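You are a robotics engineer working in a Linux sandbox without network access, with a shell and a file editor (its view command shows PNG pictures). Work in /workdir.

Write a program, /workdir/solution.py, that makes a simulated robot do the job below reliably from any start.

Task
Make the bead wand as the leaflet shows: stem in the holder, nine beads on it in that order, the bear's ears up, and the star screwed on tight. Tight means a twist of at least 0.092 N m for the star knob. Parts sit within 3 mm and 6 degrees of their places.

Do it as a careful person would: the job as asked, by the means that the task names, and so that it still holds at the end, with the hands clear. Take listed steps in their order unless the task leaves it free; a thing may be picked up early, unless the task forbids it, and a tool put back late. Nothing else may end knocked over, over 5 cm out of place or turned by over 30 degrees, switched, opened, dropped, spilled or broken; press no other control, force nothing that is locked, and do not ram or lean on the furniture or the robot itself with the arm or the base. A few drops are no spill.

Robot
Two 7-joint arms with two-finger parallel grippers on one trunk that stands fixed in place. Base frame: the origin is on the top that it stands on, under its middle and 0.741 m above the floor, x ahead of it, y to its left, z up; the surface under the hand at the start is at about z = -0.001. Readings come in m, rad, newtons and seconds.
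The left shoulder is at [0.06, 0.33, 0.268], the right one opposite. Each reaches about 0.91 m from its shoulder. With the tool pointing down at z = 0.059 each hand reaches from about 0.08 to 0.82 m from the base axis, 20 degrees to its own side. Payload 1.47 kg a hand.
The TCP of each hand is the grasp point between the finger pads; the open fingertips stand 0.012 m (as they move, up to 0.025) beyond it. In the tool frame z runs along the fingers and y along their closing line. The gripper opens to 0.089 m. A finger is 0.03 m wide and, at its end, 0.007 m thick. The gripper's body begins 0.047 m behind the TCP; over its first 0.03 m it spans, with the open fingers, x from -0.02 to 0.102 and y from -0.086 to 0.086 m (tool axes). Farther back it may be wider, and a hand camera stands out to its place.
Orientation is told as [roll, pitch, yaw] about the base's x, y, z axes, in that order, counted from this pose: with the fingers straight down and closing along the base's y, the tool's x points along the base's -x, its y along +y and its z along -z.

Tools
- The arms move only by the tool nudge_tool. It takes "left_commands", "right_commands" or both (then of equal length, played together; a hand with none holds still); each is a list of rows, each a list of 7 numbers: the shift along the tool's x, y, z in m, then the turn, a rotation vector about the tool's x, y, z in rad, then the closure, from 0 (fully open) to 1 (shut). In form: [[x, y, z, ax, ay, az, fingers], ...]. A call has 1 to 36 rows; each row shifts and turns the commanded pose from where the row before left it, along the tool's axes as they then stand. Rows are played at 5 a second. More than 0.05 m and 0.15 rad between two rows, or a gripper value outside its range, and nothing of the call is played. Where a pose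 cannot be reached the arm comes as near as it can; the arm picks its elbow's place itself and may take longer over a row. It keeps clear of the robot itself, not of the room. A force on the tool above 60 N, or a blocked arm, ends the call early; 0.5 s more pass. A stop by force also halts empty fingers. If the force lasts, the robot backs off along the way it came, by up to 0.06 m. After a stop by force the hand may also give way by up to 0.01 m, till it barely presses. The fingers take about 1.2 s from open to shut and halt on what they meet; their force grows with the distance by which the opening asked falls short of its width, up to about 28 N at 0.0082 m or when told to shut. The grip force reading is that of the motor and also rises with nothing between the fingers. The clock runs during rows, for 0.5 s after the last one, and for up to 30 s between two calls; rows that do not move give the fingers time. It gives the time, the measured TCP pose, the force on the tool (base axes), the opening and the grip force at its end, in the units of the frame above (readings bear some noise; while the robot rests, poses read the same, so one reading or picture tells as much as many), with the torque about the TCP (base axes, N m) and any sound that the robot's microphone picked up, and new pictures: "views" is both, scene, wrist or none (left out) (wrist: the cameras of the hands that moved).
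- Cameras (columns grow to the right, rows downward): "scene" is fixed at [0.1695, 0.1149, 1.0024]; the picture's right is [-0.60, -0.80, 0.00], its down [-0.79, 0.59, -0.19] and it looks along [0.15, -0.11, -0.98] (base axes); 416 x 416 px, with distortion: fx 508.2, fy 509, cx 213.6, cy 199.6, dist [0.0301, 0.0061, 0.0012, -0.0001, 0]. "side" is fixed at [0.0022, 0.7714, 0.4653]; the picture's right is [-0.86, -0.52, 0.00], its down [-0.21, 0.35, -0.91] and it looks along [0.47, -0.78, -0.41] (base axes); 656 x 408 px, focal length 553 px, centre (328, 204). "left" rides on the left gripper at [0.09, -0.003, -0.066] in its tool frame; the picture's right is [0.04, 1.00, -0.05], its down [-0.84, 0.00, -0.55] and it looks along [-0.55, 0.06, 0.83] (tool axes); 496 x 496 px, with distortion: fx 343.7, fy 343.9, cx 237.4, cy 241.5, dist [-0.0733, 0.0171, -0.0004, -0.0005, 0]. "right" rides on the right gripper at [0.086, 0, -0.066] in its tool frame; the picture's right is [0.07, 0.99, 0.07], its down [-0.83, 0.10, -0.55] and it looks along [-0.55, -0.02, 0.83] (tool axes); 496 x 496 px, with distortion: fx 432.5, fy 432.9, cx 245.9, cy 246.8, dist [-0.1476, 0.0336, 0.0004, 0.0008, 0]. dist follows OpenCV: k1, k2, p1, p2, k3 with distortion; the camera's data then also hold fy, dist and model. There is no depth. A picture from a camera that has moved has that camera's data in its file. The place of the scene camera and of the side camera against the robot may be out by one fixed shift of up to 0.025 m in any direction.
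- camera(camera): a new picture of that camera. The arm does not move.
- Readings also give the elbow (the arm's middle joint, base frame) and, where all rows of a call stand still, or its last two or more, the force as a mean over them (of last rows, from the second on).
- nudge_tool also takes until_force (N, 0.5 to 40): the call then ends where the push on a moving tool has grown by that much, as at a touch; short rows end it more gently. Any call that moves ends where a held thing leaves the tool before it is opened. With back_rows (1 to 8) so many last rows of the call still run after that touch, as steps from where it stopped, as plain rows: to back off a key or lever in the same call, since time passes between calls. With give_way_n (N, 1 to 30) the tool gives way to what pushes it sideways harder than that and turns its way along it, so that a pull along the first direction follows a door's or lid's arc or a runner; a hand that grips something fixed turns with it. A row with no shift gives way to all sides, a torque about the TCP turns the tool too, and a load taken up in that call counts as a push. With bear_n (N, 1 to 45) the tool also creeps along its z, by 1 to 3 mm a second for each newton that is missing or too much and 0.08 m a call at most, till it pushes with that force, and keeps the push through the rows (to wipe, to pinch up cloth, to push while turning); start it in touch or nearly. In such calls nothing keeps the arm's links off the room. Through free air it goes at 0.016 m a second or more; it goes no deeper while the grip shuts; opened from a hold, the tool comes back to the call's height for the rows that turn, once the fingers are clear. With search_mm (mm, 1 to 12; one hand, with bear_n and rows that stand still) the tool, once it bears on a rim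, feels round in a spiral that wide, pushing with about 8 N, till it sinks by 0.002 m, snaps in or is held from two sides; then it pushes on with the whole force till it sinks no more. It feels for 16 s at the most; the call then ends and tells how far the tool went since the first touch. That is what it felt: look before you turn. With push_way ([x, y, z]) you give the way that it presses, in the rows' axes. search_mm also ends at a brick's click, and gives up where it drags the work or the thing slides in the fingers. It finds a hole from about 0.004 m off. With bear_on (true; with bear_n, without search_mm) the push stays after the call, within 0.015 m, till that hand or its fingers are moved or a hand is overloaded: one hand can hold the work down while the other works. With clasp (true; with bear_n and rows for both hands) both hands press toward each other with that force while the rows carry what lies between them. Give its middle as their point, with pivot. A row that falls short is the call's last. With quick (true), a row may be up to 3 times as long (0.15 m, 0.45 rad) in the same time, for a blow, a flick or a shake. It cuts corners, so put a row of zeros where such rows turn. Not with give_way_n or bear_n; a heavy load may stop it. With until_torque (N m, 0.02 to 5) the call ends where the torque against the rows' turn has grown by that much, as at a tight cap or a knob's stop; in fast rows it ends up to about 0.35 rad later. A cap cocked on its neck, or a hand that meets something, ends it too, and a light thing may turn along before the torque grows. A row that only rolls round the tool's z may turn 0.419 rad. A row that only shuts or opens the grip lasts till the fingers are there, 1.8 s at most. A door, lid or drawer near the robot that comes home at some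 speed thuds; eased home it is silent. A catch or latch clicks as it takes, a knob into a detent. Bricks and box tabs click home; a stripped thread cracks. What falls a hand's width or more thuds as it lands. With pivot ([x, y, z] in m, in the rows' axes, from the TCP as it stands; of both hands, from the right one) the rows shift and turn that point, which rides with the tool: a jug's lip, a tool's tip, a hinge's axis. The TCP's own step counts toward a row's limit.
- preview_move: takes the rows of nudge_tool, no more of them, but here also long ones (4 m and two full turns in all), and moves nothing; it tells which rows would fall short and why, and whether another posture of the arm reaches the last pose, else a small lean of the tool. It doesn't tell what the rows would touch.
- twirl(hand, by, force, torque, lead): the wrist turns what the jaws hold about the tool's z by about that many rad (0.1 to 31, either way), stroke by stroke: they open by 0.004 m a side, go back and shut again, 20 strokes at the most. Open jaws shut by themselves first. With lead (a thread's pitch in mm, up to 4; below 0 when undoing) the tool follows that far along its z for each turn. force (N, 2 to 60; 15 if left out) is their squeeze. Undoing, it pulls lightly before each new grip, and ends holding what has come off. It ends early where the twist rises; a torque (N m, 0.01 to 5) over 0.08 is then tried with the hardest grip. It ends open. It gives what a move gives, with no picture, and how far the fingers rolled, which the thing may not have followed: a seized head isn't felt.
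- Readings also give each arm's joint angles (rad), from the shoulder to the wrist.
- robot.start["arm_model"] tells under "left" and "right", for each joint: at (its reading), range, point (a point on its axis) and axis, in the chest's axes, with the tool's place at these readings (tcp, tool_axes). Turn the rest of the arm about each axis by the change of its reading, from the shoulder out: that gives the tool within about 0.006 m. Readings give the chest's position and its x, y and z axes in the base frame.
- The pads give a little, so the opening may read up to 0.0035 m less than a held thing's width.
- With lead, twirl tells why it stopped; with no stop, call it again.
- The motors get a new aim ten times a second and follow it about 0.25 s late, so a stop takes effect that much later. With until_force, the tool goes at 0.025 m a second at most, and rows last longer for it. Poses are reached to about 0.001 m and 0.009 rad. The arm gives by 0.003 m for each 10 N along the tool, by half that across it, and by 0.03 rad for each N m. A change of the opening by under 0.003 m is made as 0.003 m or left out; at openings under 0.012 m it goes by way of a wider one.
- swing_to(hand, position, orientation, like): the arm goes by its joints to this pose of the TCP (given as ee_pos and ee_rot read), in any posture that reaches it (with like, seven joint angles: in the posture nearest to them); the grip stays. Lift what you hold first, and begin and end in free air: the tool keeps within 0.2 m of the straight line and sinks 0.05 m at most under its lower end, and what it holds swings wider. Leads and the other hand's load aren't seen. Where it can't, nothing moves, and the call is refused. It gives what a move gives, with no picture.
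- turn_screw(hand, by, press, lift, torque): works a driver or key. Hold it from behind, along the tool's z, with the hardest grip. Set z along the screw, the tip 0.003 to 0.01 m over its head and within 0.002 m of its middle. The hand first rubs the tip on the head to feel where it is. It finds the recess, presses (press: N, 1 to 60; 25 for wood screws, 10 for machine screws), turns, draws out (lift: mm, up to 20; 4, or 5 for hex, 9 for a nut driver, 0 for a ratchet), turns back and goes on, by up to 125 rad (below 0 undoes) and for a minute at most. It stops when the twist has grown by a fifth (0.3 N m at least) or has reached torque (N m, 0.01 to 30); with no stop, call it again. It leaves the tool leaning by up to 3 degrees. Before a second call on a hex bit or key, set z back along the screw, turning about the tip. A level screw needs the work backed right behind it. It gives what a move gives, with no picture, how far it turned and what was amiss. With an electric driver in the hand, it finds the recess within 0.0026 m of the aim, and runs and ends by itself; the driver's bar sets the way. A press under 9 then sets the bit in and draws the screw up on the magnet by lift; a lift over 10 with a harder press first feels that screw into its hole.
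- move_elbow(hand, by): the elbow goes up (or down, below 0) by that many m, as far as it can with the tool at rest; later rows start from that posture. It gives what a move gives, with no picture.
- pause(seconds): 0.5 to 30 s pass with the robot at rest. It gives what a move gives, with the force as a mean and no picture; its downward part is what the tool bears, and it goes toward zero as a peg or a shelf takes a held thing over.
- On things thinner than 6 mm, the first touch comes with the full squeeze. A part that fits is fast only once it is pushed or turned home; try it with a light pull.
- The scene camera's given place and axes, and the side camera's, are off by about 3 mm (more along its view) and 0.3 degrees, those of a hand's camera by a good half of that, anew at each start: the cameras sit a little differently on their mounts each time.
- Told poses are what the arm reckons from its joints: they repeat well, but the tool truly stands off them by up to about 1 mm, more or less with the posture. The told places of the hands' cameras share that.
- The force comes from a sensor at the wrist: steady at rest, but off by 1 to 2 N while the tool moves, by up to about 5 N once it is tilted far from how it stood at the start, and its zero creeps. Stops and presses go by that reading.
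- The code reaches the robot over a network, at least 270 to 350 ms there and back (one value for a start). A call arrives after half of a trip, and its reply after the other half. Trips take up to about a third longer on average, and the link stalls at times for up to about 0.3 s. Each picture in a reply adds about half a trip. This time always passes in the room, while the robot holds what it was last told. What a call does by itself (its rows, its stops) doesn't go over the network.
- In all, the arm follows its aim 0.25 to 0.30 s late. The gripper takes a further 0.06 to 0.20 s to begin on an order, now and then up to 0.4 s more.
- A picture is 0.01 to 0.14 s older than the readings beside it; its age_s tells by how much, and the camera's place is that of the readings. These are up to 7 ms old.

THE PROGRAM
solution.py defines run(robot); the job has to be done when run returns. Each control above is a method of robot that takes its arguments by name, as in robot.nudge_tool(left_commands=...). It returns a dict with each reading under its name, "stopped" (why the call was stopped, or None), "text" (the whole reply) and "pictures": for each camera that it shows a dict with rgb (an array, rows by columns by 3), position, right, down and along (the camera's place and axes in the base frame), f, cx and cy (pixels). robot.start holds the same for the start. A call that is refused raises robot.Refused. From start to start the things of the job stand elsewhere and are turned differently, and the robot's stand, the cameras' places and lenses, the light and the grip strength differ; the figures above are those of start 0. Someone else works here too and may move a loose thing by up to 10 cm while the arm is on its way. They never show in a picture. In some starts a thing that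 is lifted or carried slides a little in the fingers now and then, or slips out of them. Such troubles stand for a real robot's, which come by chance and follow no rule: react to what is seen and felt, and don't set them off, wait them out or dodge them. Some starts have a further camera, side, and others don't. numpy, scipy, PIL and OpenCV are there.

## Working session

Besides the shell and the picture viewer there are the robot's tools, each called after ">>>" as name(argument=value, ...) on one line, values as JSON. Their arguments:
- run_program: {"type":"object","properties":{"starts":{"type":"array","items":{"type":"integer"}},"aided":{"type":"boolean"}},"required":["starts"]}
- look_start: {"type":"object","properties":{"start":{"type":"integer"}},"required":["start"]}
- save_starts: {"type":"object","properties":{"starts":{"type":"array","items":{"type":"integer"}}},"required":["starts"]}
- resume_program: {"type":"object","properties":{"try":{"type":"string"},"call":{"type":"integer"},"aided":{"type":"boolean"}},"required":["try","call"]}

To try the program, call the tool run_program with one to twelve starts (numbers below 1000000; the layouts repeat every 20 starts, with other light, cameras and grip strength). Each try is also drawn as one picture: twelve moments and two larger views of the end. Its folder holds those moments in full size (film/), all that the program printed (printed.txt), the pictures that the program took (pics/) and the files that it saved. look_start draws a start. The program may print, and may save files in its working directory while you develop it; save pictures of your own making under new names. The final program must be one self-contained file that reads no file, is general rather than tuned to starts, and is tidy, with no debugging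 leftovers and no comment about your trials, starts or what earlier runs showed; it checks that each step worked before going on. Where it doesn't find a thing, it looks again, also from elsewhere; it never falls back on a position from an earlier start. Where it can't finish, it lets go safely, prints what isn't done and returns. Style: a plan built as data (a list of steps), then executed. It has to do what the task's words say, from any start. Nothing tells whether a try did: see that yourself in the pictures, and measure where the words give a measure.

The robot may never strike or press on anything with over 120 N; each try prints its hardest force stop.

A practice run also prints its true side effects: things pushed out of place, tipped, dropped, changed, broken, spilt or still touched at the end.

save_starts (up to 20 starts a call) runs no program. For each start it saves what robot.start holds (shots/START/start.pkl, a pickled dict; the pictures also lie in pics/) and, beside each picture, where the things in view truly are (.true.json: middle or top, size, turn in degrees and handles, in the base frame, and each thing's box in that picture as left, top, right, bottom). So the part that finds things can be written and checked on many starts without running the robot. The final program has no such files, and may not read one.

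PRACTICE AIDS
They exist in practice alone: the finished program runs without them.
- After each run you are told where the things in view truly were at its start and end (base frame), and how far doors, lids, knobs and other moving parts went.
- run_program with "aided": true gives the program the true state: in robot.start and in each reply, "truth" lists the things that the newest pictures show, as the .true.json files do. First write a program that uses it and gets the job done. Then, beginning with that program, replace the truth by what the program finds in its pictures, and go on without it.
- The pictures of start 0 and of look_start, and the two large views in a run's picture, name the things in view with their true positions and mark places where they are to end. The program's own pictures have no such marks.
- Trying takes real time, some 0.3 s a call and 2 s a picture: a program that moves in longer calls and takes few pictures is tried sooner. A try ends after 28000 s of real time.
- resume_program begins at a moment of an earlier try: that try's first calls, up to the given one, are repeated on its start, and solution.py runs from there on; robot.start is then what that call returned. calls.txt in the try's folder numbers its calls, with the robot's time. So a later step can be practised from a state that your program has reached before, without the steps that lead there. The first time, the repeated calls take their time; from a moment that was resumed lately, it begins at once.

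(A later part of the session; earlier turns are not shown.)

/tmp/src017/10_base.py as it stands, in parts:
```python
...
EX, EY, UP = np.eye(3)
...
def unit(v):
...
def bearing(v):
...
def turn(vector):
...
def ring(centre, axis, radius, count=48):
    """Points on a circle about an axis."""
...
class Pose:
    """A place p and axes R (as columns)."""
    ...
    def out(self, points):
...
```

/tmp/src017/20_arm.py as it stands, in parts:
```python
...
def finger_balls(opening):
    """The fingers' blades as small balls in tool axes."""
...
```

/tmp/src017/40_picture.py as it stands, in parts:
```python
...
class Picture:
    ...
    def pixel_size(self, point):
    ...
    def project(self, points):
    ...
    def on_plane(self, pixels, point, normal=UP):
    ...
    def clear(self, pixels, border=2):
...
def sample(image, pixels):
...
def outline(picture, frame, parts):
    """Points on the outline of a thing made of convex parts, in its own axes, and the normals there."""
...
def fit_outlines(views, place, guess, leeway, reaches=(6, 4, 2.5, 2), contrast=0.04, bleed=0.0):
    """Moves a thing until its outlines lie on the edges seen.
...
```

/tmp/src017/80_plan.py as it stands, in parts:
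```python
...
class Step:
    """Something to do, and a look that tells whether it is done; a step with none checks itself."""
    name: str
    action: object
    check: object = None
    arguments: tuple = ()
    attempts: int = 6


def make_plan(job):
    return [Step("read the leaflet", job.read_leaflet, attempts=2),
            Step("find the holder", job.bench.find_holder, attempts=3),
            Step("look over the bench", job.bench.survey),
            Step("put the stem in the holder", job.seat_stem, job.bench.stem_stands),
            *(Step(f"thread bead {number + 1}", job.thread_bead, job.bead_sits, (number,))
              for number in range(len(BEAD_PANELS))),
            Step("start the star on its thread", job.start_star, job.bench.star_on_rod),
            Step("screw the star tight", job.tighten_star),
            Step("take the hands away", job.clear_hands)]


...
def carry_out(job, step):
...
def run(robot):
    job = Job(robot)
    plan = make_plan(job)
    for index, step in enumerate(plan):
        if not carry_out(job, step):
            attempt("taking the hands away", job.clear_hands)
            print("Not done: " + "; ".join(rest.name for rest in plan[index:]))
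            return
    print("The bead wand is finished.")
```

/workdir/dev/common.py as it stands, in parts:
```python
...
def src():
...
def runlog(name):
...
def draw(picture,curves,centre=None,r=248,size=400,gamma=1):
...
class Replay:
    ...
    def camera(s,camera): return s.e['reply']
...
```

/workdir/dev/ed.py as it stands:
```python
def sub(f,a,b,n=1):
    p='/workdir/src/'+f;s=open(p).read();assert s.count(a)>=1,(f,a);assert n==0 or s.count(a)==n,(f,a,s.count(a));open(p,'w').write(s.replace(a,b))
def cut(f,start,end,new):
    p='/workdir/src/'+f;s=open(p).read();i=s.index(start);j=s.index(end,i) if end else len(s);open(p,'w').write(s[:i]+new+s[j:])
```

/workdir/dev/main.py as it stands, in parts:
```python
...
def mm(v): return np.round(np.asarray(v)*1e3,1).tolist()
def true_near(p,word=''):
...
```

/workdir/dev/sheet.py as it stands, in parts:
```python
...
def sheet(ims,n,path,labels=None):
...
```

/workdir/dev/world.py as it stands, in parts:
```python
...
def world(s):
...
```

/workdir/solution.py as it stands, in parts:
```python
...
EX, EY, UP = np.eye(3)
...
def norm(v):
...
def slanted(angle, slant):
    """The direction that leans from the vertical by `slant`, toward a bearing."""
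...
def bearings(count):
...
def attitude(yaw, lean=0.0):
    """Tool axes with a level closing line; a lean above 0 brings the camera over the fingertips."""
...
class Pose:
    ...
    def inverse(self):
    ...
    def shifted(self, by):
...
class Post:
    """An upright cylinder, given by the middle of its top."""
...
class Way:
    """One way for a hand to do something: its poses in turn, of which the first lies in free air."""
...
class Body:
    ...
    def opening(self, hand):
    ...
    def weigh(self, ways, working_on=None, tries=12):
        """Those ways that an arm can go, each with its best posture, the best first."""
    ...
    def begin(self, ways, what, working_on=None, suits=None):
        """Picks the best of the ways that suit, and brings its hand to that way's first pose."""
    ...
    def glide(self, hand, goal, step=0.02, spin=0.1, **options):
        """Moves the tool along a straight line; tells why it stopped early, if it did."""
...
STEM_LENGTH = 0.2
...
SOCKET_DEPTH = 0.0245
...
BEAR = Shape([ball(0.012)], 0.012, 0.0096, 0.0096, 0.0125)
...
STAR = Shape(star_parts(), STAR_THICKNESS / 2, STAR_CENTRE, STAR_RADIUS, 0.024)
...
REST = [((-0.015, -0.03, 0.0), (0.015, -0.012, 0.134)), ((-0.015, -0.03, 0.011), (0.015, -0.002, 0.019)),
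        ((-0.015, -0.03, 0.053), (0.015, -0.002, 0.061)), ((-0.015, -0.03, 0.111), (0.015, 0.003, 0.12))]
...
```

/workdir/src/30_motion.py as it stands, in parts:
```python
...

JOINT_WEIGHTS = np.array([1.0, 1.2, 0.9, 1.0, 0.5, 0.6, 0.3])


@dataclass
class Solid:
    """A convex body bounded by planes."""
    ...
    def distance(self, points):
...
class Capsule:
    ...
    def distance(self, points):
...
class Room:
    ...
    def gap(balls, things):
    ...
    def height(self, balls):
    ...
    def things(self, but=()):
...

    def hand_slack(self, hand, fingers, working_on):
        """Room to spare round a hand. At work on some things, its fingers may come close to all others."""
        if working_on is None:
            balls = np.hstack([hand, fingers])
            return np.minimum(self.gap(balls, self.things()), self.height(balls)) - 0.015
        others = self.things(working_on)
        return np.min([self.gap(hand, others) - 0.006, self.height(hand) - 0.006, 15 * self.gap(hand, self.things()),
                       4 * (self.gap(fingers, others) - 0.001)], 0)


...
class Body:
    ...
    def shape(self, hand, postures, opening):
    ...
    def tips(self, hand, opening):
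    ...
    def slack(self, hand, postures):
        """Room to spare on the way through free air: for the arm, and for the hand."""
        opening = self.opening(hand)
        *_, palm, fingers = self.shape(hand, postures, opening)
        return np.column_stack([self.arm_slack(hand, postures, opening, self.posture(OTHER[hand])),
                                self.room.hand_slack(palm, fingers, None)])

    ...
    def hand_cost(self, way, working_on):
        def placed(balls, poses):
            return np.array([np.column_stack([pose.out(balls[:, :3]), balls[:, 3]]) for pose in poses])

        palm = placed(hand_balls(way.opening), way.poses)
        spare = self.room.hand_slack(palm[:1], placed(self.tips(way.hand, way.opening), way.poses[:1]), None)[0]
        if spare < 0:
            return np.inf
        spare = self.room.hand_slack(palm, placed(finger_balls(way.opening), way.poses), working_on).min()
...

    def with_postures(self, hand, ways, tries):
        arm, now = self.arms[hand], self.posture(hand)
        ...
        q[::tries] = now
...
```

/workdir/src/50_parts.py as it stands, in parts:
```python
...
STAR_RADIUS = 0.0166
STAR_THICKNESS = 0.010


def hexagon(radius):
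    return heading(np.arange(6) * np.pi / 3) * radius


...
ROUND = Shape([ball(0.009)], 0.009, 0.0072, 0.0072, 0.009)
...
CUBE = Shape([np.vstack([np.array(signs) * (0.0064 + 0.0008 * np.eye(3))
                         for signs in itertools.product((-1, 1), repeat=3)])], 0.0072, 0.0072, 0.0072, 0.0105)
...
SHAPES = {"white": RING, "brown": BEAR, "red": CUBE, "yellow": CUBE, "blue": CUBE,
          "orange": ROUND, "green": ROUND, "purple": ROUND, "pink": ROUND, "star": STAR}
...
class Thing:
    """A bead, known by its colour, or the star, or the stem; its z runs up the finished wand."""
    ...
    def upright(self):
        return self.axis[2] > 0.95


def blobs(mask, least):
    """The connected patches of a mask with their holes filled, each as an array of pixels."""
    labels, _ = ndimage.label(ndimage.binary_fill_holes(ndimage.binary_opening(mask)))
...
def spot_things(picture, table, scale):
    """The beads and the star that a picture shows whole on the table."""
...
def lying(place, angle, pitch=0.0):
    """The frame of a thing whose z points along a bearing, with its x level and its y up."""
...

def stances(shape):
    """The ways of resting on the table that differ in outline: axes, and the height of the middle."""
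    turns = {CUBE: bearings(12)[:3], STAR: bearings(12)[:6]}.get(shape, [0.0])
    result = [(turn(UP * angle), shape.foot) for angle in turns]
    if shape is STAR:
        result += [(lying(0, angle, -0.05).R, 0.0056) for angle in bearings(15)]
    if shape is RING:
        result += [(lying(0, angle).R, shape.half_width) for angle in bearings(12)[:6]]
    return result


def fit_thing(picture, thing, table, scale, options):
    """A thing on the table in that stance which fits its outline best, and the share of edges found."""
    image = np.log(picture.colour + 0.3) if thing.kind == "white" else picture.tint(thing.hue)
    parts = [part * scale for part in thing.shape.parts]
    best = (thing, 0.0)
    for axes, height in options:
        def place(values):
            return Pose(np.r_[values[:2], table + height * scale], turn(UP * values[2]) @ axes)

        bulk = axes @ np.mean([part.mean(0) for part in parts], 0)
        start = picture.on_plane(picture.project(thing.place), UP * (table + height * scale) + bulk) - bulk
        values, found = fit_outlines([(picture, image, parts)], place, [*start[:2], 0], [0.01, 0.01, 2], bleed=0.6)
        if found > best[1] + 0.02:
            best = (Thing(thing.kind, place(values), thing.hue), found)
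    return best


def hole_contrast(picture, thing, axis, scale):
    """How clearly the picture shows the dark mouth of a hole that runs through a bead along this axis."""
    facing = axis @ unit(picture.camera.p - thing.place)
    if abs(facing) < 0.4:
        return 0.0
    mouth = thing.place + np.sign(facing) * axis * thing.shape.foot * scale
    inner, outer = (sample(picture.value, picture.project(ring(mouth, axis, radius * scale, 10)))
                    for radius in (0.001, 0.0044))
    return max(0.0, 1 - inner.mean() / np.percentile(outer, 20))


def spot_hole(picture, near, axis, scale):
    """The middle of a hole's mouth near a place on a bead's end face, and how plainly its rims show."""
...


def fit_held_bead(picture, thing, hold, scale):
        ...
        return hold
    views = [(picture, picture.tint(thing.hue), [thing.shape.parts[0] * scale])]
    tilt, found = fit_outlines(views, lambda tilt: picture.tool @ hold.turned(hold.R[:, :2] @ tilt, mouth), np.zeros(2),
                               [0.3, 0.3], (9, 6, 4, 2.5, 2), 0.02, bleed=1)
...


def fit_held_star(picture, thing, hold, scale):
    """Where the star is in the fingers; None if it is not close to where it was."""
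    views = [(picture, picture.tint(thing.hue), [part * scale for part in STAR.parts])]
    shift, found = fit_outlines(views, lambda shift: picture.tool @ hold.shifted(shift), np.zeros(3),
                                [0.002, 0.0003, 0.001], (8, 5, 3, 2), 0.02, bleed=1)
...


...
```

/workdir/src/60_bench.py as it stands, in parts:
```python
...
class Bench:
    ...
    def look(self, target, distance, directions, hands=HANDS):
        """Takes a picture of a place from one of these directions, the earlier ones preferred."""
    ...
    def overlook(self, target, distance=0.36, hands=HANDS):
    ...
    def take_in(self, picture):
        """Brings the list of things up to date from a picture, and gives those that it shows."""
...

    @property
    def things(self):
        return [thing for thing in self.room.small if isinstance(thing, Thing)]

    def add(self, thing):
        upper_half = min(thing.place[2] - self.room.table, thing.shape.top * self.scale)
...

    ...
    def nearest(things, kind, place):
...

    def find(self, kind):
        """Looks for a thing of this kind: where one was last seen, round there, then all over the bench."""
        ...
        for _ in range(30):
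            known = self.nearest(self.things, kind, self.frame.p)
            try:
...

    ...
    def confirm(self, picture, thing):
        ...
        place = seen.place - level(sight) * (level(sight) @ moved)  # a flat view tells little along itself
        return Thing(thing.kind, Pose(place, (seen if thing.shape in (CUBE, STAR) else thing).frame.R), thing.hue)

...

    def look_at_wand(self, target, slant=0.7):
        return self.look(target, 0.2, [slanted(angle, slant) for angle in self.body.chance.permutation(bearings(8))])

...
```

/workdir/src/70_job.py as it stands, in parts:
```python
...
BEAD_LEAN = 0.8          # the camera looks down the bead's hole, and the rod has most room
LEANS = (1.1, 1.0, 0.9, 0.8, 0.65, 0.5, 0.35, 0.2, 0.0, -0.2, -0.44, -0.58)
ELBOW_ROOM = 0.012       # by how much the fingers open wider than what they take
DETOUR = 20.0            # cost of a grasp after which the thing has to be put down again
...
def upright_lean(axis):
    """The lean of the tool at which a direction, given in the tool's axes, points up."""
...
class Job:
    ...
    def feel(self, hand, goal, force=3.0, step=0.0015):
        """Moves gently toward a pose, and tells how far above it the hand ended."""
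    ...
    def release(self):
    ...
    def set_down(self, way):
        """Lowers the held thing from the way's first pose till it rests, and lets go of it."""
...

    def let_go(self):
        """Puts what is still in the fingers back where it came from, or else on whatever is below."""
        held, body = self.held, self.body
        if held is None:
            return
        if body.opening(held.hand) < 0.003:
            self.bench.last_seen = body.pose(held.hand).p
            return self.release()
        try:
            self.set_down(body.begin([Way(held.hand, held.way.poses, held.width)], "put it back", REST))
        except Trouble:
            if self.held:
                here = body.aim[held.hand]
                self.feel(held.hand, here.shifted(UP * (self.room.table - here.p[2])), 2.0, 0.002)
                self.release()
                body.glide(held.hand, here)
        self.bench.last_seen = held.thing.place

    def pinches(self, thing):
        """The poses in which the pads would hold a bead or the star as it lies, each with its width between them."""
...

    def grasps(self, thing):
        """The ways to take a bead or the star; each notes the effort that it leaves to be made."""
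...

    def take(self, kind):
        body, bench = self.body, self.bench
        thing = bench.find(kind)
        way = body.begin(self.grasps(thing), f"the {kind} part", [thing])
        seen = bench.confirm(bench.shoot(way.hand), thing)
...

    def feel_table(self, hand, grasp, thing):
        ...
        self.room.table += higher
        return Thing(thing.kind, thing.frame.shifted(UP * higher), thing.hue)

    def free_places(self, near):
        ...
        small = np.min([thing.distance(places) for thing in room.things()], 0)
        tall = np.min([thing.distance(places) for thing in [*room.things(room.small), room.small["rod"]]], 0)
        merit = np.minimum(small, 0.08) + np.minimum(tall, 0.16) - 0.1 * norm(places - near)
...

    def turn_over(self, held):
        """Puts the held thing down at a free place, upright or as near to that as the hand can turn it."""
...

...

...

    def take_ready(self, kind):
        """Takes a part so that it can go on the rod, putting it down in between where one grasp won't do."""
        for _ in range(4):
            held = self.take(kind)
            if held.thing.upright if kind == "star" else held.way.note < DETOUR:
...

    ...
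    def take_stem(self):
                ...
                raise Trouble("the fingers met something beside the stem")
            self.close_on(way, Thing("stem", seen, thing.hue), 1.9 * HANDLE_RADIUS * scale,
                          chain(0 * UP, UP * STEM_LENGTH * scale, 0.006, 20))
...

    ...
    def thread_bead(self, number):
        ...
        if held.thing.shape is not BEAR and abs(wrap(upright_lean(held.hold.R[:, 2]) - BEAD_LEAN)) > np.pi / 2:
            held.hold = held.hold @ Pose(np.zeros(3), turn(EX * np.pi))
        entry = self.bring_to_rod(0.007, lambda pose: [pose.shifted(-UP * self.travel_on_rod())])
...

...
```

```bash
cd /workdir/dev && python - <<'E'
from ed import *
cut('30_motion.py','    def hand_slack(self','@dataclass\nclass Way','''    def hand_slack(self, hand, fingers):
        """Room to spare round a hand in free air."""
        balls = np.hstack([hand, fingers])
        return np.minimum(self.gap(balls, self.things()), self.height(balls)) - 0.015

    def work_slack(self, hand, fingers, working_on):
        """Room to spare round a hand at work on some things; its fingers may come close to all others."""
        others = self.things(working_on)
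        return np.min([2 * (self.gap(hand, others) - 0.006), 2 * (self.height(hand) - 0.006),
                       15 * self.gap(hand, self.things()), 3 * (self.gap(fingers, others) - 0.001)], 0)


''')
sub('30_motion.py','self.room.hand_slack(palm, fingers, None)','self.room.hand_slack(palm, fingers)')
cut('30_motion.py','        spare = self.room.hand_slack(palm[:1]','    def with_postures','''        free = self.room.hand_slack(palm[:1], placed(self.tips(way.hand, way.opening), way.poses[:1]))[0]
        spare = free
        if working_on is not None and free > -TIGHTEST:
            spare = self.room.work_slack(palm, placed(finger_balls(way.opening), way.poses), working_on).min()
        lack = max(0.0, -free, -spare) / TIGHTEST
        return np.inf if lack >= 1 else 3 * max(0.0, 1 - spare / 0.02) + 25 * np.sqrt(lack)

''')
sub('30_motion.py','''0.5, 0.6, 0.3])
''','''0.5, 0.6, 0.3])
TIGHTEST = 0.007         # how much of its room to spare a hand gives up where there is no other way
''')
sub('70_job.py','LEANS = (1.1, 1.0, 0.9, 0.8, 0.65, 0.5,','LEANS = (1.1, 1.0, 0.9, 0.8, 0.7, 0.6, 0.5,')
E
cat > map.py <<'E'
from world import *
import multiprocessing as mp,sys
def job(a):
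    s,kind=a;J=world(s);B=J.bench;rng=np.random.default_rng(1)
    for t in B.things: del J.room.small[t]
    if len(sys.argv)>3: del J.room.small['rod'],J.room.small['stack']
    rows=[]
    for y in ys:
      row=''
      for x in np.arange(-.14,.15,.02):
        p=B.frame.out((x,y,0));ang=rng.uniform(0,6.28)
        t=Thing(kind,lying(p+UP*.0056*B.scale,ang,-.05),0) if kind=='star' else Thing(kind,Pose(p+UP*SHAPES[kind].foot*B.scale,turn(UP*ang)),0)
        if min(o.distance(t.place*(1,1,0)+UP*J.room.table) for o in J.room.things())<t.shape.reach*B.scale+.004: row+='#';continue
        B.add(t);best=np.inf;ch='X'
        for w in sorted([w for w in J.grasps(t) if w.hand=='left'],key=lambda w:w.cost):
            if w.cost>best or best<10: break
            c=J.body.hand_cost(w,[t])
            if c+w.cost<best: best=c+w.cost;ch='t' if c>3 else 'd' if w.note>=DETOUR else '.'
        del J.room.small[t];row+=ch
      rows.append(row)
    return rows
ys=np.arange(.24,-.13,-.03)
if __name__=='__main__':
    cols=[(int(s),k) for s in sys.argv[1].split(',') for k in sys.argv[2].split(',')]
    with mp.Pool(2) as p: R=p.map(job,cols)
    print(cols)
    for i,y in enumerate(ys): print(f'{y:5.2f}',' | '.join(r[i] for r in R))
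E
sed -i 's/Pool(8)/Pool(2)/' world.py; export OMP_NUM_THREADS=1 OPENBLAS_NUM_THREADS=1; python world.py 10 18 9; time timeout 500 python map.py 18,8 star,blue,pink
```

```text
10 [ 0.34   0.03  -0.001] ['blue[0.439, 0.011] 13.4/15']
18 [ 0.258 -0.112 -0.009] ['star[0.313, -0.09] inf/0']
9 [ 0.273  0.074 -0.008] ['blue[0.403, 0.186] 4.7/20', 'yellow[0.418, 0.068] 5.7/25']
[(18, 'star'), (18, 'blue'), (18, 'pink'), (8, 'star'), (8, 'blue'), (8, 'pink')]
 0.24 ......t..d##### | ..........##### | ..........##### | ###.dd.dt#####. | .X........####. | ..t.......###t.
 0.21 ........dd##### | ..........##### | ..........##### | ddddd.ddt#####d | ..........####. | ..........###..
 0.18 d.d..t.t.d##### | ..........##### | ..........##### | .d.......###### | ..........##### | ..........###.#
 0.15 dd..d.d..d##### | ..........##### | ..........##### | ....d.d.t###### | ..........##### | ..........###.#
 0.12 ..d.d..ddd##### | ..........##### | .........t##### | d.ddd...d###### | ..........##### | ..........###.#
 0.09 .ddddd.d.dddd## | ..............# | ...........t..# | .ddddd.d.dd.d## | ..............# | ..............#
 0.06 ..dd.t###dddd## | ..............# | t...........t.# | d.dd..t#.dd.d## | ..............# | .......t......#
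 0.03 dd.d.#####tdd## | ......###.....# | ......###.....# | dd.d.#####d.d## | .....t###....t# | ......###.....#
 0.00 ...d#######dd## | .....#####...t# | ...t.#####...t# | #tdt#######dd## | tt.dt#####...X# | .....#####...t#
-0.03 ..d..#####.dd## | ..t...###.....# | ......###.....# | .ddtd#####.d.## | ..dt.d###t...t# | t.....###..t..#
-0.06 .d..d.###.dd.## | ..............# | ..............# | .dd.d.d#d.dd.## | ..............# | ..............#
-0.09 dt.dd.d.dd.d.## | ..............# | ........t.....# | dd.d..d.ddddd## | ..............# | ..............#
-0.12 d.t....d....d## | .........t....# | .......t.t...t# | .dt..d.d....d## | ..............# | ..............#
real	0m14.877s
user	0m24.690s
sys	0m0.474s
```

```bash
cd /workdir/dev && python - <<'E'
from ed import *
cut('70_job.py','    def let_go(self):','    def pinches','''    def let_go(self):
        """Puts what is still in the fingers back where it came from, or else on whatever is below."""
        held, body = self.held, self.body
        if held is None:
            return
        if body.opening(held.hand) < 0.003:
            return self.release()
        try:
            self.set_down(body.begin([Way(held.hand, held.way.poses, held.width)], "put it back", REST))
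            if held.thing.kind != "stem":
                self.bench.add(held.thing)
        except Trouble:
            if self.held:
                here = body.aim[held.hand]
                self.feel(held.hand, here.shifted(UP * (self.room.table - here.p[2])), 2.0, 0.002)
                self.release()
                body.glide(held.hand, here)

''')
sub('70_job.py','''    def take(self, kind):
        body, bench = self.body, self.bench
        thing = bench.find(kind)
        way''','''    def take(self, thing):
        body, bench, kind = self.body, self.bench, thing.kind
        way''')
sub('70_job.py','held = self.take(kind)','held = self.take(self.bench.find(kind))')
sub('70_job.py','room.small["rod"]]], 0)','self.bench.whole_wand]], 0)')
cut('70_job.py','    def turn_over(self, held):','    def take_ready','''    def best_grasps(self, thing, effort=np.inf):
        """The costs of the ways to take a thing with less than this effort left, once the whole wand stands."""
        self.room.small["whole wand"] = self.bench.whole_wand
        ways = self.body.weigh([way for way in self.grasps(thing) if way.note < effort], [thing])
        del self.room.small["whole wand"]
        return [way.cost - way.note for way in ways]

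    def turn_over(self, held):
        """Puts the held thing down at a free place: upright if the hand can turn it so, else as it lay."""
        shape, scale = held.thing.shape, self.bench.scale
        lean = upright_lean(held.way.poses[0].R[2])
        if shape is STAR and held.way.note < DETOUR:
            lean = upright_lean(held.hold.R[:, 2])
        ways = []
        for (rank, place), yaw in itertools.product(enumerate(self.free_places(held.thing.place)), bearings(12)):
            axes = attitude(yaw, lean) @ held.hold.R
            frame = Pose(place - UP * scale * (np.vstack(shape.parts) @ axes[2]).min(), axes)
            down = frame @ held.hold.inverse()
            ways.append(Way(held.hand, [down.shifted(UP * 0.05), down], held.width, 0.5 * rank,
                            Thing(held.thing.kind, frame, held.thing.hue)))
        way = self.body.begin(ways, "a free place", [], lambda way: len(self.best_grasps(way.note, DETOUR)) > 1)
        self.set_down(way)
        self.bench.add(way.note)

    def make_room(self):
        """Moves aside the parts that lie so near the holder that the wand would bar the way to them."""
        bench = self.bench
        for rough in bench.things:
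            if rough.kind in (*self.order, "star") and norm(rough.place - bench.frame.p) < 0.11:
                thing = bench.find(rough.kind, rough.place)
                if min(self.best_grasps(thing), default=np.inf) > 15:
                    self.turn_over(self.take(thing))

''')
sub('60_bench.py','''    def find(self, kind):''','''    def find(self, kind, near=None):''')
sub('60_bench.py','known = self.nearest(self.things, kind, self.frame.p)','known = self.nearest(self.things, kind, self.frame.p if near is None else near)')
sub('60_bench.py','''    def look_at_wand(''','''    @property
    def whole_wand(self):
        return Post(self.socket.p + UP * (STEM_LENGTH - SOCKET_DEPTH) * self.scale, BEAR.reach * self.scale)

    def look_at_wand(''')
sub('80_plan.py','''            Step("put the stem''','''            Step("make room round the holder", job.make_room, attempts=2, needed=False),
            Step("put the stem''')
sub('80_plan.py','''    attempts: int = 6
''','''    attempts: int = 7
    needed: bool = True
''')
sub('80_plan.py','if not carry_out(job, step):','if not carry_out(job, step) and step.needed:')
E
sed -i "s/f\"{a\[0\]} {r.hand} cost/f\"{a[0].kind} {r.hand} cost/" main.py
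cat > ex10.py <<'E'
def drop_all(job):
    b=job.body;B=job.bench;rng=np.random.default_rng(int(B.scale*1e4))
    for kind in ['brown','white','purple','yellow','green','blue','brown','pink','brown','white']:
        try:
            held=job.take(B.find(kind,B.frame.p+rng.normal(0,.3,3)));h=held.hand
            ways=[Way(h,[Pose(p+UP*.13,attitude(y,rng.uniform(-.6,.1))@turn(EX*rng.uniform(-.4,.4)))],held.width,r) for r,p in enumerate(job.free_places(held.thing.place)) for y in bearings(6)]
            w=b.begin(ways,'x');job.release();b.robot.pause(seconds=3)
            _spy.tag='fallen'
            P=B.overlook(w.poses[0].p-UP*.12);t=true_near(w.poses[0].p,kind.replace('brown','bear'));c=np.array(t['centre'])
            print(kind,t['tilt'],t['yaw'],mm(c-w.poses[0].p)[:2],[x.kind for x in B.take_in(P) if norm(x.place-c)<.01])
            _spy.tag='close'
            B.overlook(c,.21)
            for a in bearings(3):
                try: B.look(c,.19,[slanted(a+o,s) for s in (.8,.65) for o in (0,.3,-.3)])
                except Trouble as e: print(e)
            B.take_in(P)
        except Trouble as e:
            print(kind,e);job.let_go()
_mp=make_plan
def make_plan(job): return _mp(job)[:3]+[Step('x',lambda:drop_all(job),attempts=1)]
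E
cd /workdir && cat src/*.py dev/hooks.py dev/main.py dev/ex10.py > solution.py && python -c "import solution"
```

```text
(no output)
```

>>> run_program(starts=[22,35,27], aided=true)

```text
start 22: the program ran to its end; ended at 584 s after 269 calls; force stops 0; side effects: none; picture: runs/018_start22/film.png
truly, at the start (base frame, m): wand stem middle [0.351, 0.206, 0.011], turned 17.0 degrees; white ring bead middle [0.102, 0.243, -0.002], turned -10.0 degrees; purple round bead middle [0.381, -0.093, 0.001], turned 127.0 degrees; yellow cube bead middle [0.299, 0.134, 0.001], turned -156.0 degrees; pink round bead middle [0.402, 0.011, 0.001], turned -20.0 degrees; bear head bead middle [0.416, -0.105, 0.003], turned 44.0 degrees; green round bead middle [0.347, -0.041, 0.001], turned 121.0 degrees; blue cube bead middle [0.173, 0.198, 0.001], turned -3.0 degrees; pink round bead middle [0.246, 0.089, 0.001], turned 119.0 degrees; white ring bead middle [0.297, -0.296, -0.002], turned 103.0 degrees; star knob middle [0.533, -0.225, -0.001], turned 105.0 degrees; wand leaflet middle [0.567, 0.083, 0.126], turned -76.0 degrees; orange round bead middle [0.297, -0.2, 0.001], turned -137.0 degrees; red cube bead middle [0.26, 0.201, 0.001], turned -77.0 degrees; white lidded tub middle [0.505, 0.491, 0.022], turned -117.0 degrees; yellow lidded tub middle [0.731, -0.368, 0.022], turned -89.0 degrees
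truly, at the end (base frame, m): 
   !! refused swing_to it found no way there; nothing moved
brown 103 -150.0 [-124.4, 50.6] ['brown']
white 0 -81.0 [58.8, -281.3] []
purple stopped (right hand): the held thing left the tool; the commanded pose is now the measured one
yellow 149 124.0 [24.8, 114.7] ['yellow']
green 0 121.0 [118.8, 104.7] []
blue 0 -3.0 [2.0, 28.2] []
brown 103 -150.0 [25.9, 25.9] []
pink 0 -20.0 [116.1, 307.2] []
   !! refused swing_to it found no way there; nothing moved
   !! refused swing_to it found no way there; nothing moved
brown 103 -150.0 [-13.0, 16.3] []
white 0 -81.0 [-3.4, -28.9] []
The bead wand is finished.

start 35: the program ran to its end; ended at 620 s after 282 calls; force stops 0; side effects: none; picture: runs/018_start35/film.png
truly, at the start (base frame, m): wand stem middle [0.4, 0.153, 0.011], turned 15.0 degrees; white ring bead middle [0.473, -0.033, -0.002], turned -137.0 degrees; purple round bead middle [0.405, -0.129, 0.0], turned -149.0 degrees; yellow cube bead middle [0.518, -0.285, 0.0], turned 160.0 degrees; pink round bead middle [0.195, 0.216, 0.0], turned 68.0 degrees; bear head bead middle [0.14, 0.154, 0.003], turned 104.0 degrees; green round bead middle [0.277, 0.039, 0.0], turned 58.0 degrees; blue cube bead middle [0.325, 0.114, 0.0], turned -58.0 degrees; pink round bead middle [0.319, 0.059, 0.0], turned -2.0 degrees; white ring bead middle [0.403, -0.239, -0.002], turned 51.0 degrees; star knob middle [0.43, -0.296, -0.001], turned 172.0 degrees; red cube bead middle [0.312, 0.163, 0.0], turned -129.0 degrees; wand leaflet middle [0.592, 0.068, 0.122], turned -75.0 degrees; orange round bead middle [0.337, -0.25, 0.0], turned -40.0 degrees; white lidded tub middle [0.569, 0.444, 0.023], turned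 -79.0 degrees; pink lidded tub middle [0.549, 0.527, 0.023], turned -72.0 degrees
truly, at the end (base frame, m): 
   !! refused swing_to it found no way there; nothing moved
brown 103 -162.0 [-167.2, -12.6] ['brown']
no free way to a place to look from
white 171 -28.0 [202.3, -148.8] []
   !! refused swing_to it found no way there; nothing moved
purple 0 -149.0 [158.5, 51.2] []
yellow 0 160.0 [17.2, 102.4] []
green 0 58.0 [36.2, -67.1] []
blue 0 -58.0 [84.2, 7.9] []
brown 103 -162.0 [-167.2, -12.6] []
no free way to a place to look from
pink 0 68.0 [-41.2, 90.4] ['pink']
brown 103 -162.0 [-167.2, -12.6] []
no free way to a place to look from
white 0 -137.0 [217.3, 186.1] []
no free way to a place to look from
The bead wand is finished.

start 27: the program ran to its end; ended at 682 s after 308 calls; force stops 0; side effects: none; picture: runs/018_start27/film.png
truly, at the start (base frame, m): wand stem middle [0.407, 0.164, 0.017], turned 59.0 degrees; white ring bead middle [0.247, 0.226, 0.003], turned -120.0 degrees; purple round bead middle [0.463, 0.089, 0.006], turned -170.0 degrees; yellow cube bead middle [0.401, -0.073, 0.006], turned -138.0 degrees; pink round bead middle [0.465, -0.104, 0.006], turned -142.0 degrees; bear head bead middle [0.336, -0.292, 0.009], turned 160.0 degrees; green round bead middle [0.342, -0.142, 0.006], turned -178.0 degrees; blue cube bead middle [0.396, -0.01, 0.006], turned 124.0 degrees; pink round bead middle [0.276, -0.077, 0.006], turned -78.0 degrees; white ring bead middle [0.302, 0.069, 0.003], turned -152.0 degrees; star knob middle [0.339, -0.233, 0.005], turned 69.0 degrees; red cube bead middle [0.311, 0.174, 0.006], turned -49.0 degrees; wand leaflet middle [0.602, 0.015, 0.124], turned -84.0 degrees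; orange round bead middle [0.282, -0.226, 0.006], turned -47.0 degrees
truly, at the end (base frame, m): wand stem middle [0.407, 0.164, 0.017], turned 59.0 degrees; white ring bead middle [0.247, 0.226, 0.003], turned -120.0 degrees; purple round bead middle [0.269, 0.341, 0.007], turned 46.0 degrees; yellow cube bead middle [0.393, -0.392, 0.006], turned -160.0 degrees; pink round bead middle [0.271, -0.406, 0.007], turned 109.0 degrees; bear head bead middle [0.255, -0.226, 0.009], turned 141.0 degrees; green round bead middle [0.34, -0.287, 0.007], turned -94.0 degrees; blue cube bead middle [0.267, 0.049, 0.006], turned 102.0 degrees; pink round bead middle [0.276, -0.077, 0.006], turned -78.0 degrees; white ring bead middle [0.35, 0.172, 0.003], turned 40.0 degrees; star knob middle [0.339, -0.233, 0.005], turned 69.0 degrees; red cube bead middle [0.307, 0.169, 0.006], turned -59.0 degrees; wand leaflet middle [0.602, 0.015, 0.124], turned -84.0 degrees; orange round bead middle [0.282, -0.226, 0.006], turned -47.0 degrees; white lidded tub middle [0.616, 0.429, 0.029], turned -76.0 degrees
brown 77 138.0 [-1.5, -179.5] ['brown']
no free way to a place to look from
white 0 -120.0 [18.8, 108.5] ['white']
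purple 77 46.0 [-19.5, 16.7] ['purple']
yellow 90 -160.0 [80.5, -55.5] ['yellow']
green 103 -94.0 [27.5, 49.5] ['green']
blue 90 102.0 [38.8, -68.5] ['blue']
brown 173 -144.0 [208.7, -82.0] []
no free way to a place to look from
pink 0 -78.0 [-20.4, 301.2] []
brown 0 141.0 [-79.3, 128.5] []
   !! refused swing_to it found no way there; nothing moved
white 0 -120.0 [-117.3, -145.8] ['white']
The bead wand is finished.
```

```bash
cd /workdir/dev && grep -v "examine\|(take) nudge" ../runs/018_start22/notes.txt | cut -c1-200 | sed -n 5,40p; python - <<'E'
from common import *
L=runlog('018_start22')
print([(e['n'],len(e['reply'].get('truth') or [])) for e in L['log'] if e['name']=='camera'])
E
python sh.py 018_start22 8 190 close
```

```text
[23] STEP look over the bench True 49.9
[34] take brown right cost 1.3 at [416.3, -104.4, 3.3] axis [0. 0. 1.] hold [-7.9, -0.0, 18.0] w 0.0248 table -0.0066
[61] take white left cost 2.5 at [296.4, -295.2, -1.7] axis [0. 0. 1.] hold [-11.8, 0.0, 22.2] w 0.0177 table -0.0066
[87] take purple right cost 1.1 at [381.0, -93.0, 0.8] axis [0. 0. 1.] hold [-10.5, -0.0, 20.2] w 0.0184 table -0.0066
[88]    (close) swing_to stopped (right hand): the held thing left the tool; the commanded pose is now the measured one
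[100] take yellow right cost 1.3 at [299.8, 134.4, 0.8] axis [0. 0. 1.] hold [-10.4, 0.0, 20.3] w 0.015 table -0.0066
[102]    (close) nudge_tool heard: thud
[125] take green left cost 1.1 at [346.7, -39.4, 0.8] axis [0. 0. 1.] hold [-10.1, -0.0, 20.5] w 0.0184 table -0.0066
[127]    (close) nudge_tool heard: thud
[150] take blue right cost 1.5 at [173.3, 197.7, 0.8] axis [0. 0. 1.] hold [-10.4, 0.0, 20.5] w 0.015 table -0.0066
[152]    (close) nudge_tool heard: thud
[176] take brown right cost 1.4 at [336.2, -285.4, 3.3] axis [0. 0. 1.] hold [-8.2, 0.0, 18.4] w 0.0245 table -0.0066
[200] take pink right cost 1.2 at [402.0, 11.8, 0.8] axis [0. 0. 1.] hold [-10.3, 0.0, 20.4] w 0.0177 table -0.0066
[203]    (close) nudge_tool heard: thud
[226] take brown left cost 1.2 at [367.1, -234.6, 3.3] axis [0. 0. 1.] hold [-8.8, -0.0, 18.7] w 0.0245 table -0.0066
[230]    (close) nudge_tool heard: thud
[252] take white right cost 1.2 at [287.6, -426.8, -1.7] axis [0. 0. 1.] hold [-12.3, -0.0, 22.3] w 0.0177 table -0.0066
[254]    (close) nudge_tool heard: thud
[266] STEP x True 583.7
[(3, 14), (5, 14), (7, 14), (9, 14), (11, 14), (14, 14), (16, 14), (18, 13), (21, 13), (23, 14), (25, 15), (29, 15), (41, 14), (43, 14), (45, 15), (47, 15), (49, 14), (51, 14), (56, 14), (68, 14), (71, 14), (73, 14), (75, 14), (77, 13), (79, 14), (82, 15), (92, 15), (95, 15), (106, 0), (108, 0), (110, 0), (112, 0), (115, 0), (117, 0), (120, 0), (131, 0), (133, 0), (135, 0), (137, 0), (139, 0), (141, 0), (145, 0), (156, 0), (158, 0), (160, 0), (163, 0), (165, 0), (168, 0), (171, 0), (182, 0), (184, 0), (186, 0), (188, 0), (190, 0), (192, 0), (195, 0), (207, 0), (209, 0), (211, 0), (213, 0), (216, 0), (218, 0), (221, 0), (234, 0), (236, 0), (238, 0), (240, 0), (242, 0), (244, 0), (247, 0), (258, 0), (260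, 0), (262, 0), (264, 0), (266, 0)]
36
```

View /workdir/out/s.png

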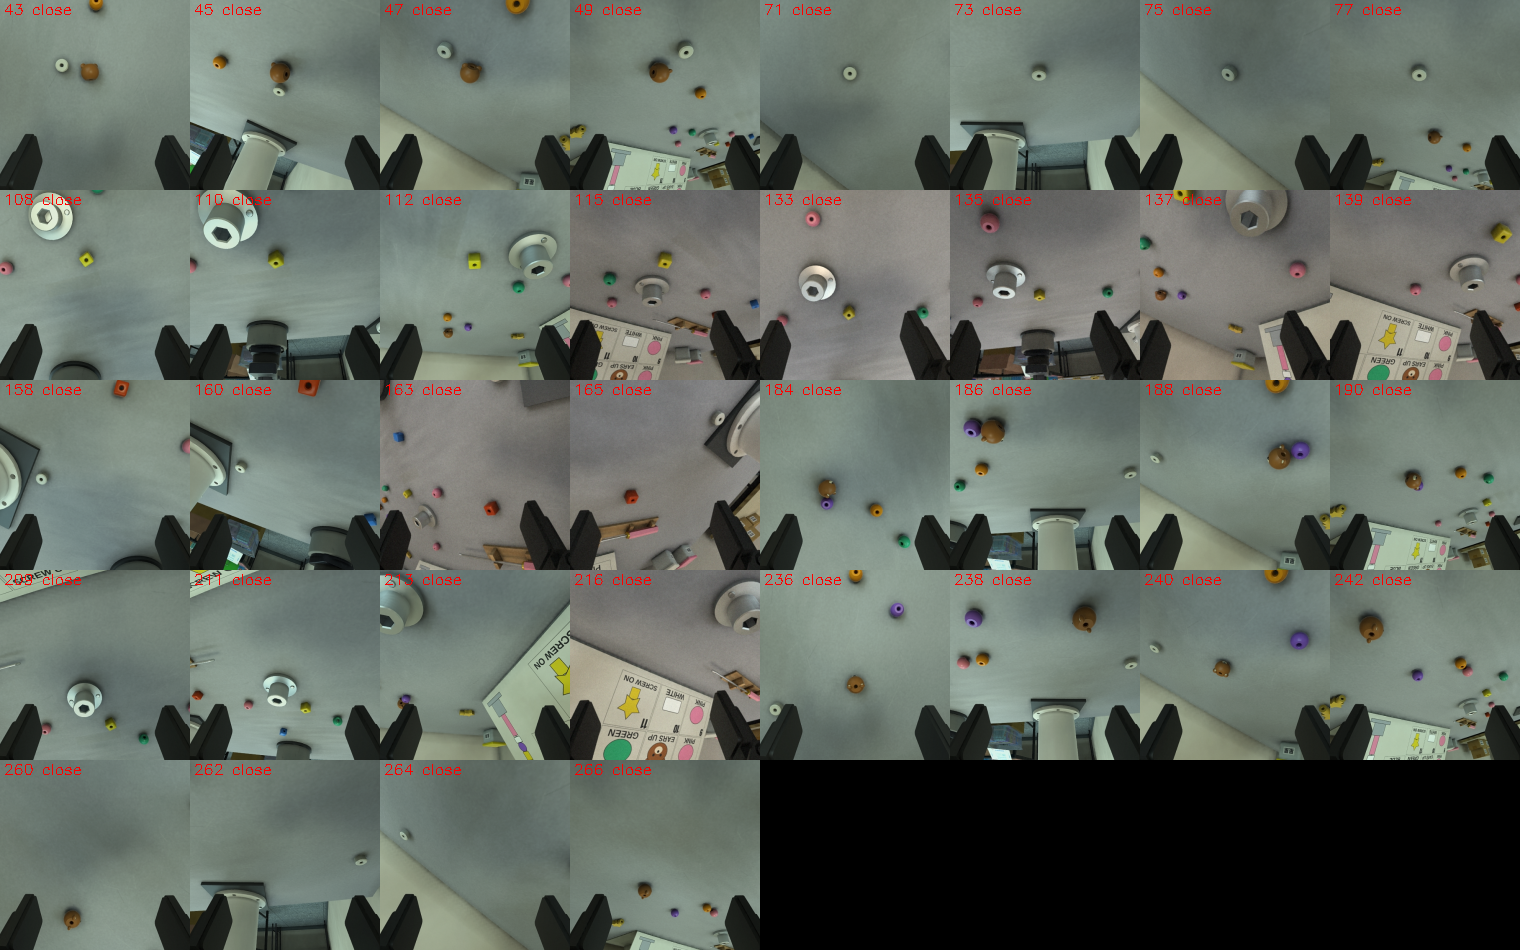

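```bash
cd /workdir/dev && cat > fb.py <<'E'
# groups of close views of fallen things
from common import *
exec(src())
import re
def groups(name):
    B,Ps=bench(globals(),name);txt=open(f'/workdir/runs/{name}/notes.txt').read()
    B.scale=float(re.search(r'scale (\S+)',txt)[1]);B.room.table=float(re.findall(r'table (\S+)',txt)[-1])
    out=[];cur=None
    for P in Ps:
        if P.tag=='fallen': cur=[];out.append(cur)
        elif P.tag=='close' and cur is not None and len(cur)<4: cur.append(P)
        else: cur=None
    return B,out,Ps
def samples():
    for name in ('018_start22','018_start35','018_start27'):
        B,G,_=groups(name)
        for g in G:
            for t in spot_things(g[0],B.room.table,B.scale):
                if t.kind!='star' and norm(g[0].project(t.place)-(246,190))<150 and len(g)>2 and all(P.clear(P.project(ring(t.place,UP,.015,8))).all() for P in g): yield name,B,g,t
if __name__=='__main__':
    ims=[];lab=[]
    for name,B,g,t in samples():
        if t.kind=='brown':
            for P in (g+g)[:4]: ims.append(draw(P,[],P.project(t.place),.02/P.pixel_size(t.place),190,.7));lab.append(f'{name[-2:]} {P.n}')
    sheet(ims,8,'/workdir/out/s.png',lab)
E
python fb.py
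```

```text
(no output)
```

View /workdir/out/s.png

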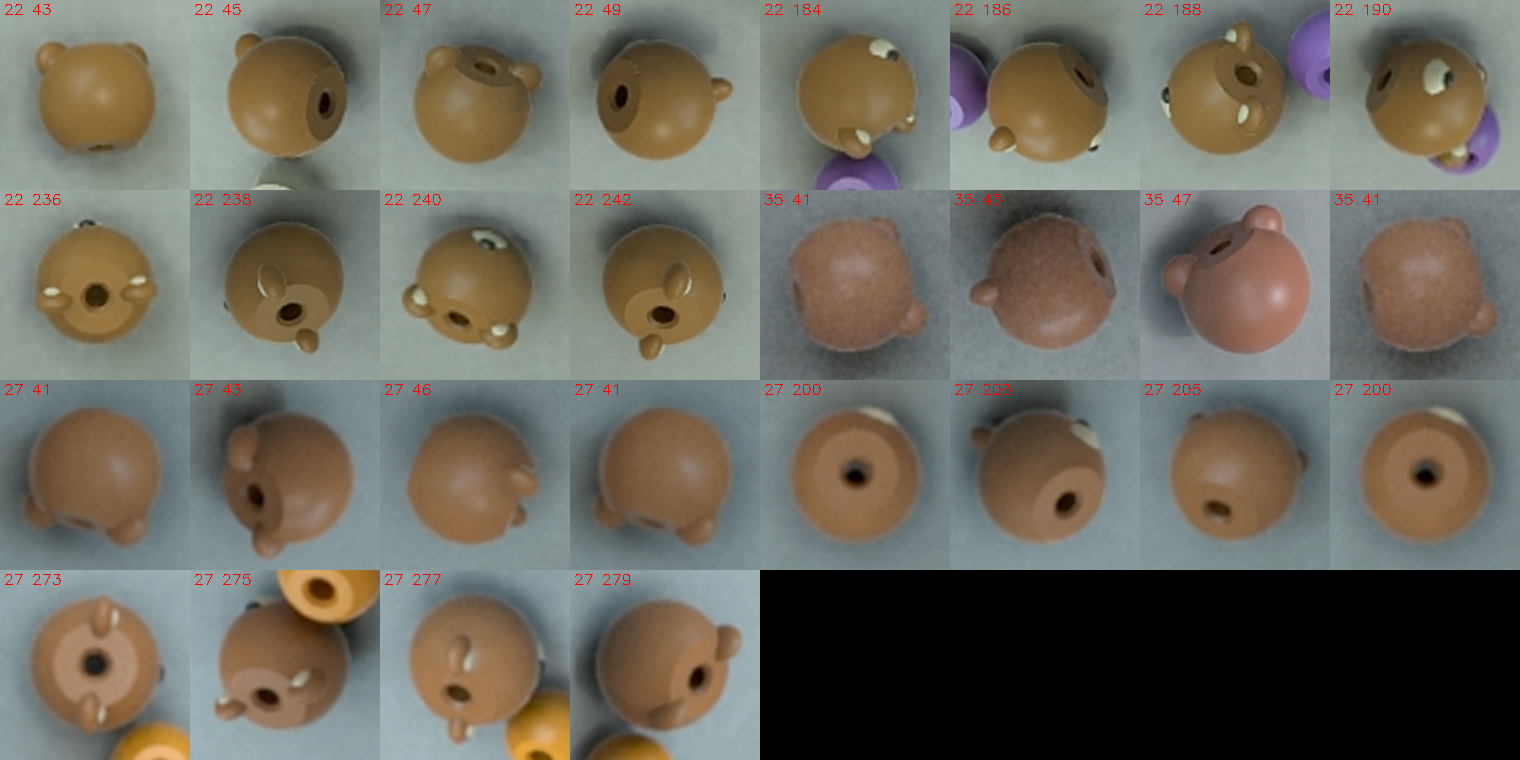

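```bash
cd /workdir/dev && python - <<'E'
from ed import *
cut('50_parts.py','def stances(shape):','def spot_hole','''def stances(shape):
    """The ways of standing on the table that differ in outline, and of the star's lying: axes and height."""
    turns = {CUBE: bearings(12)[:3], STAR: bearings(12)[:6]}.get(shape, [0.0])
    result = [(turn(UP * angle), shape.foot) for angle in turns]
    if shape is STAR:
        result += [(lying(0, angle, -0.05).R, 0.0056) for angle in bearings(15)]
    return result


def view_of(picture, thing, scale):
    image = np.log(picture.colour + 0.3) if thing.kind == "white" else picture.tint(thing.hue)
    return picture, image, [part * scale for part in thing.shape.parts]


def fit_thing(picture, thing, table, scale, options):
    """A thing on the table in that stance which fits its outline best, and the share of edges found."""
    view, best = view_of(picture, thing, scale), (thing, 0.0)
    for axes, height in options:
        def place(values):
            return Pose(np.r_[values[:2], table + height * scale], turn(UP * values[2]) @ axes)

        bulk = axes @ np.mean([part.mean(0) for part in view[2]], 0)
        start = picture.on_plane(picture.project(thing.place), UP * (table + height * scale) + bulk) - bulk
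        values, found = fit_outlines([view], place, [*start[:2], 0], [0.01, 0.01, 2], bleed=0.6)
        if found > best[1] + 0.02:
            best = (thing.at(place(values)), found)
    return best


def hole_contrast(picture, frame, shape, scale):
    """How clearly the picture shows the dark mouth of the hole of a bead that lies so."""
    facing = frame.R[:, 2] @ unit(picture.camera.p - frame.p)
    if abs(facing) < 0.4:
        return 0.0
    rings = [ring(UP * np.sign(facing) * shape.foot, UP, radius, 10) for radius in (0.001, 0.0042)]
    inner, outer = sample(picture.value, picture.project(frame.out(scale * np.array(rings))))
    return max(0.0, 1 - inner.mean() / np.percentile(outer, 20))


def fit_fallen(pictures, thing, table, scale):
    """A bead that lies on its side, from its hole and its outline; None if no hole shows."""
    shape = thing.shape
    middle = pictures[0].on_plane(pictures[0].project(thing.place), UP * (table + 0.98 * shape.half_width * scale))
    pitches = np.linspace(0, 0.9, 7) if shape in (ROUND, BEAR) else [0.0]
    frames = [lying(middle, angle, pitch) for angle in bearings(48) for pitch in pitches]
    contrast = [sum(hole_contrast(picture, frame, shape, scale) ** 2 for picture in pictures) for frame in frames]
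    if max(contrast) < HOLE_CONTRAST ** 2:
        return None
    axis = frames[np.argmax(contrast)].R[:, 2]
    values, found = fit_outlines([view_of(picture, thing, scale) for picture in pictures],
                                 lambda values: lying(values[:3], *values[3:]),
                                 [*middle, bearing(axis), np.arcsin(axis[2])],
                                 [0.003, 0.003, 0.001, 0.3, 0.2 * max(pitches)], bleed=0.6)
    return thing.at(lying(values[:3], *values[3:])) if found > 0.4 else None


def ears_up(pictures, bear, scale):
    """The bear with its axis toward the end at which ears stand out of its outline; None if neither shows any."""
    votes = np.zeros((2, 48))
    for picture in pictures:
        middle, _ = fit_outlines([view_of(picture, bear, scale)], lambda place: Pose(place, bear.frame.R), bear.place,
                                 [0.002] * 3, bleed=0.6)
        ears = np.array([ring(end * bear.axis * EAR_HEIGHT, bear.axis, EAR_SPAN, 48) for end in (1, -1)])
        stand_out = norm(np.cross(ears, unit(picture.camera.p - middle))) > 1.09 * BEAR.half_width
        tint = picture.tint(bear.hue)
        brown = sample(tint, picture.project(middle + scale * ears)) / sample(tint, picture.project(middle))
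        votes += stand_out * np.clip(3 * brown - 1, -1, 1)
    upper, lower = (votes[:, :24] + votes[:, 24:]).max(1)
    if abs(upper - lower) < 1:
        return None
    return bear if upper > lower else bear.at(bear.frame @ UPSIDE_DOWN)


''')
sub('50_parts.py','''STAR_THICKNESS = 0.010
''','''STAR_THICKNESS = 0.010
EAR_SPAN = 0.0107
EAR_HEIGHT = 0.0092
HOLE_CONTRAST = 0.25     # by how much a bead's hole is darker than the face round it, at least
UPSIDE_DOWN = Pose(np.zeros(3), np.diag([1.0, -1.0, -1.0]))
''')
sub('50_parts.py','''        return self.axis[2] > 0.95
''','''        return self.axis[2] > 0.95

    def at(self, frame):
        return Thing(self.kind, frame, self.hue)
''')
sub('50_parts.py','''    views = [(picture, picture.tint(thing.hue), [thing.shape.parts[0] * scale])]
''','''    views = [view_of(picture, thing, scale)]
''')
sub('50_parts.py','''    views = [(picture, picture.tint(thing.hue), [part * scale for part in STAR.parts])]
''','''    views = [view_of(picture, thing, scale)]
''')
sub('70_job.py','held.hold @ Pose(np.zeros(3), turn(EX * np.pi))','held.hold @ UPSIDE_DOWN')
sub('70_job.py','Thing(thing.kind, thing.frame.shifted(UP * higher), thing.hue)','thing.at(thing.frame.shifted(UP * higher))')
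sub('70_job.py',''' 0.5 * rank,
                            Thing(held.thing.kind, frame, held.thing.hue)))''',' 0.5 * rank, held.thing.at(frame)))')
sub('70_job.py','Thing("stem", seen, thing.hue)','thing.at(seen)')
sub('60_bench.py','Thing(thing.kind, Pose(place, (seen if thing.shape in (CUBE, STAR) else thing).frame.R), thing.hue)','thing.at(Pose(place, (seen if thing.shape in (CUBE, STAR) else thing).frame.R))')
E
cat > t9.py <<'E'
from fb import *
exec(src().replace("    if abs(upper - lower) < 1:","    print('   ears',round(upper,1),round(lower,1))\n    if abs(upper - lower) < 1:").replace("    if max(contrast) <","    print('   c',round(max(contrast)**.5,2))\n    if max(contrast) <"))
ims=[];lab=[];up={}
for name,B,g,t in samples():
    s=B.scale;th,f=fit_thing(g[0],t,B.room.table,s,stances(t.shape));c=hole_contrast(g[0],th.frame,t.shape,s)
    if c>HOLE_CONTRAST and t.kind!='brown': up.setdefault(t.kind,[]).append(round(c,2));continue
    print(name,g[0].n,t.kind,round(f,2),round(c,2))
    if c<=HOLE_CONTRAST: th=fit_fallen(g,th if f>.7 else t,B.room.table,s)
    if th and t.kind=='brown': th=ears_up(g,th,s)
    for P in (g+g)[:4]:
        ims.append(draw(P,[P.project(th.frame.out(outline(P,th.frame,view_of(P,th,s)[2])[0])),P.project(th.frame.out(np.linspace(UP*.008,UP*.02,20)))] if th else [],P.project(t.place),.02/P.pixel_size(t.place),130,.7));lab.append(f'{name[-2:]} {P.n} {np.degrees(np.arccos(th.axis[2])):.0f}' if th else 'none')
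sheet(ims,12,'/workdir/out/s.png',lab);print({k:float(min(v)) for k,v in up.items()})
E
python t9.py
```

```text
018_start22 43 brown 0.79 0.0
   c 0.8
   ears -1.9 3.0
018_start22 184 brown 0.82 0.0
   c 0.28
   ears 2.2 -1.8
018_start22 236 brown 0.96 0.77
   ears 3.0 -1.0
018_start35 41 brown 0.76 0.0
   c 0.0
018_start35 167 blue 0.8 0.0
   c 0.62
018_start35 222 green 1.0 0.0
   c 0.55
018_start27 41 brown 0.8 0.0
   c 0.57
   ears 2.8 -1.0
018_start27 92 purple 0.97 0.0
   c 0.71
018_start27 119 yellow 1.0 0.0
   c 0.61
018_start27 143 green 1.0 0.0
   c 0.44
018_start27 171 blue 1.0 0.0
   c 0.73
018_start27 200 brown 0.96 0.83
   ears -1.0 1.6
018_start27 273 brown 1.0 0.88
   ears 3.0 0.0
{'white': 0.64, 'yellow': 0.73, 'purple': 0.8, 'pink': 0.74, 'red': 0.64, 'orange': 0.77}
```

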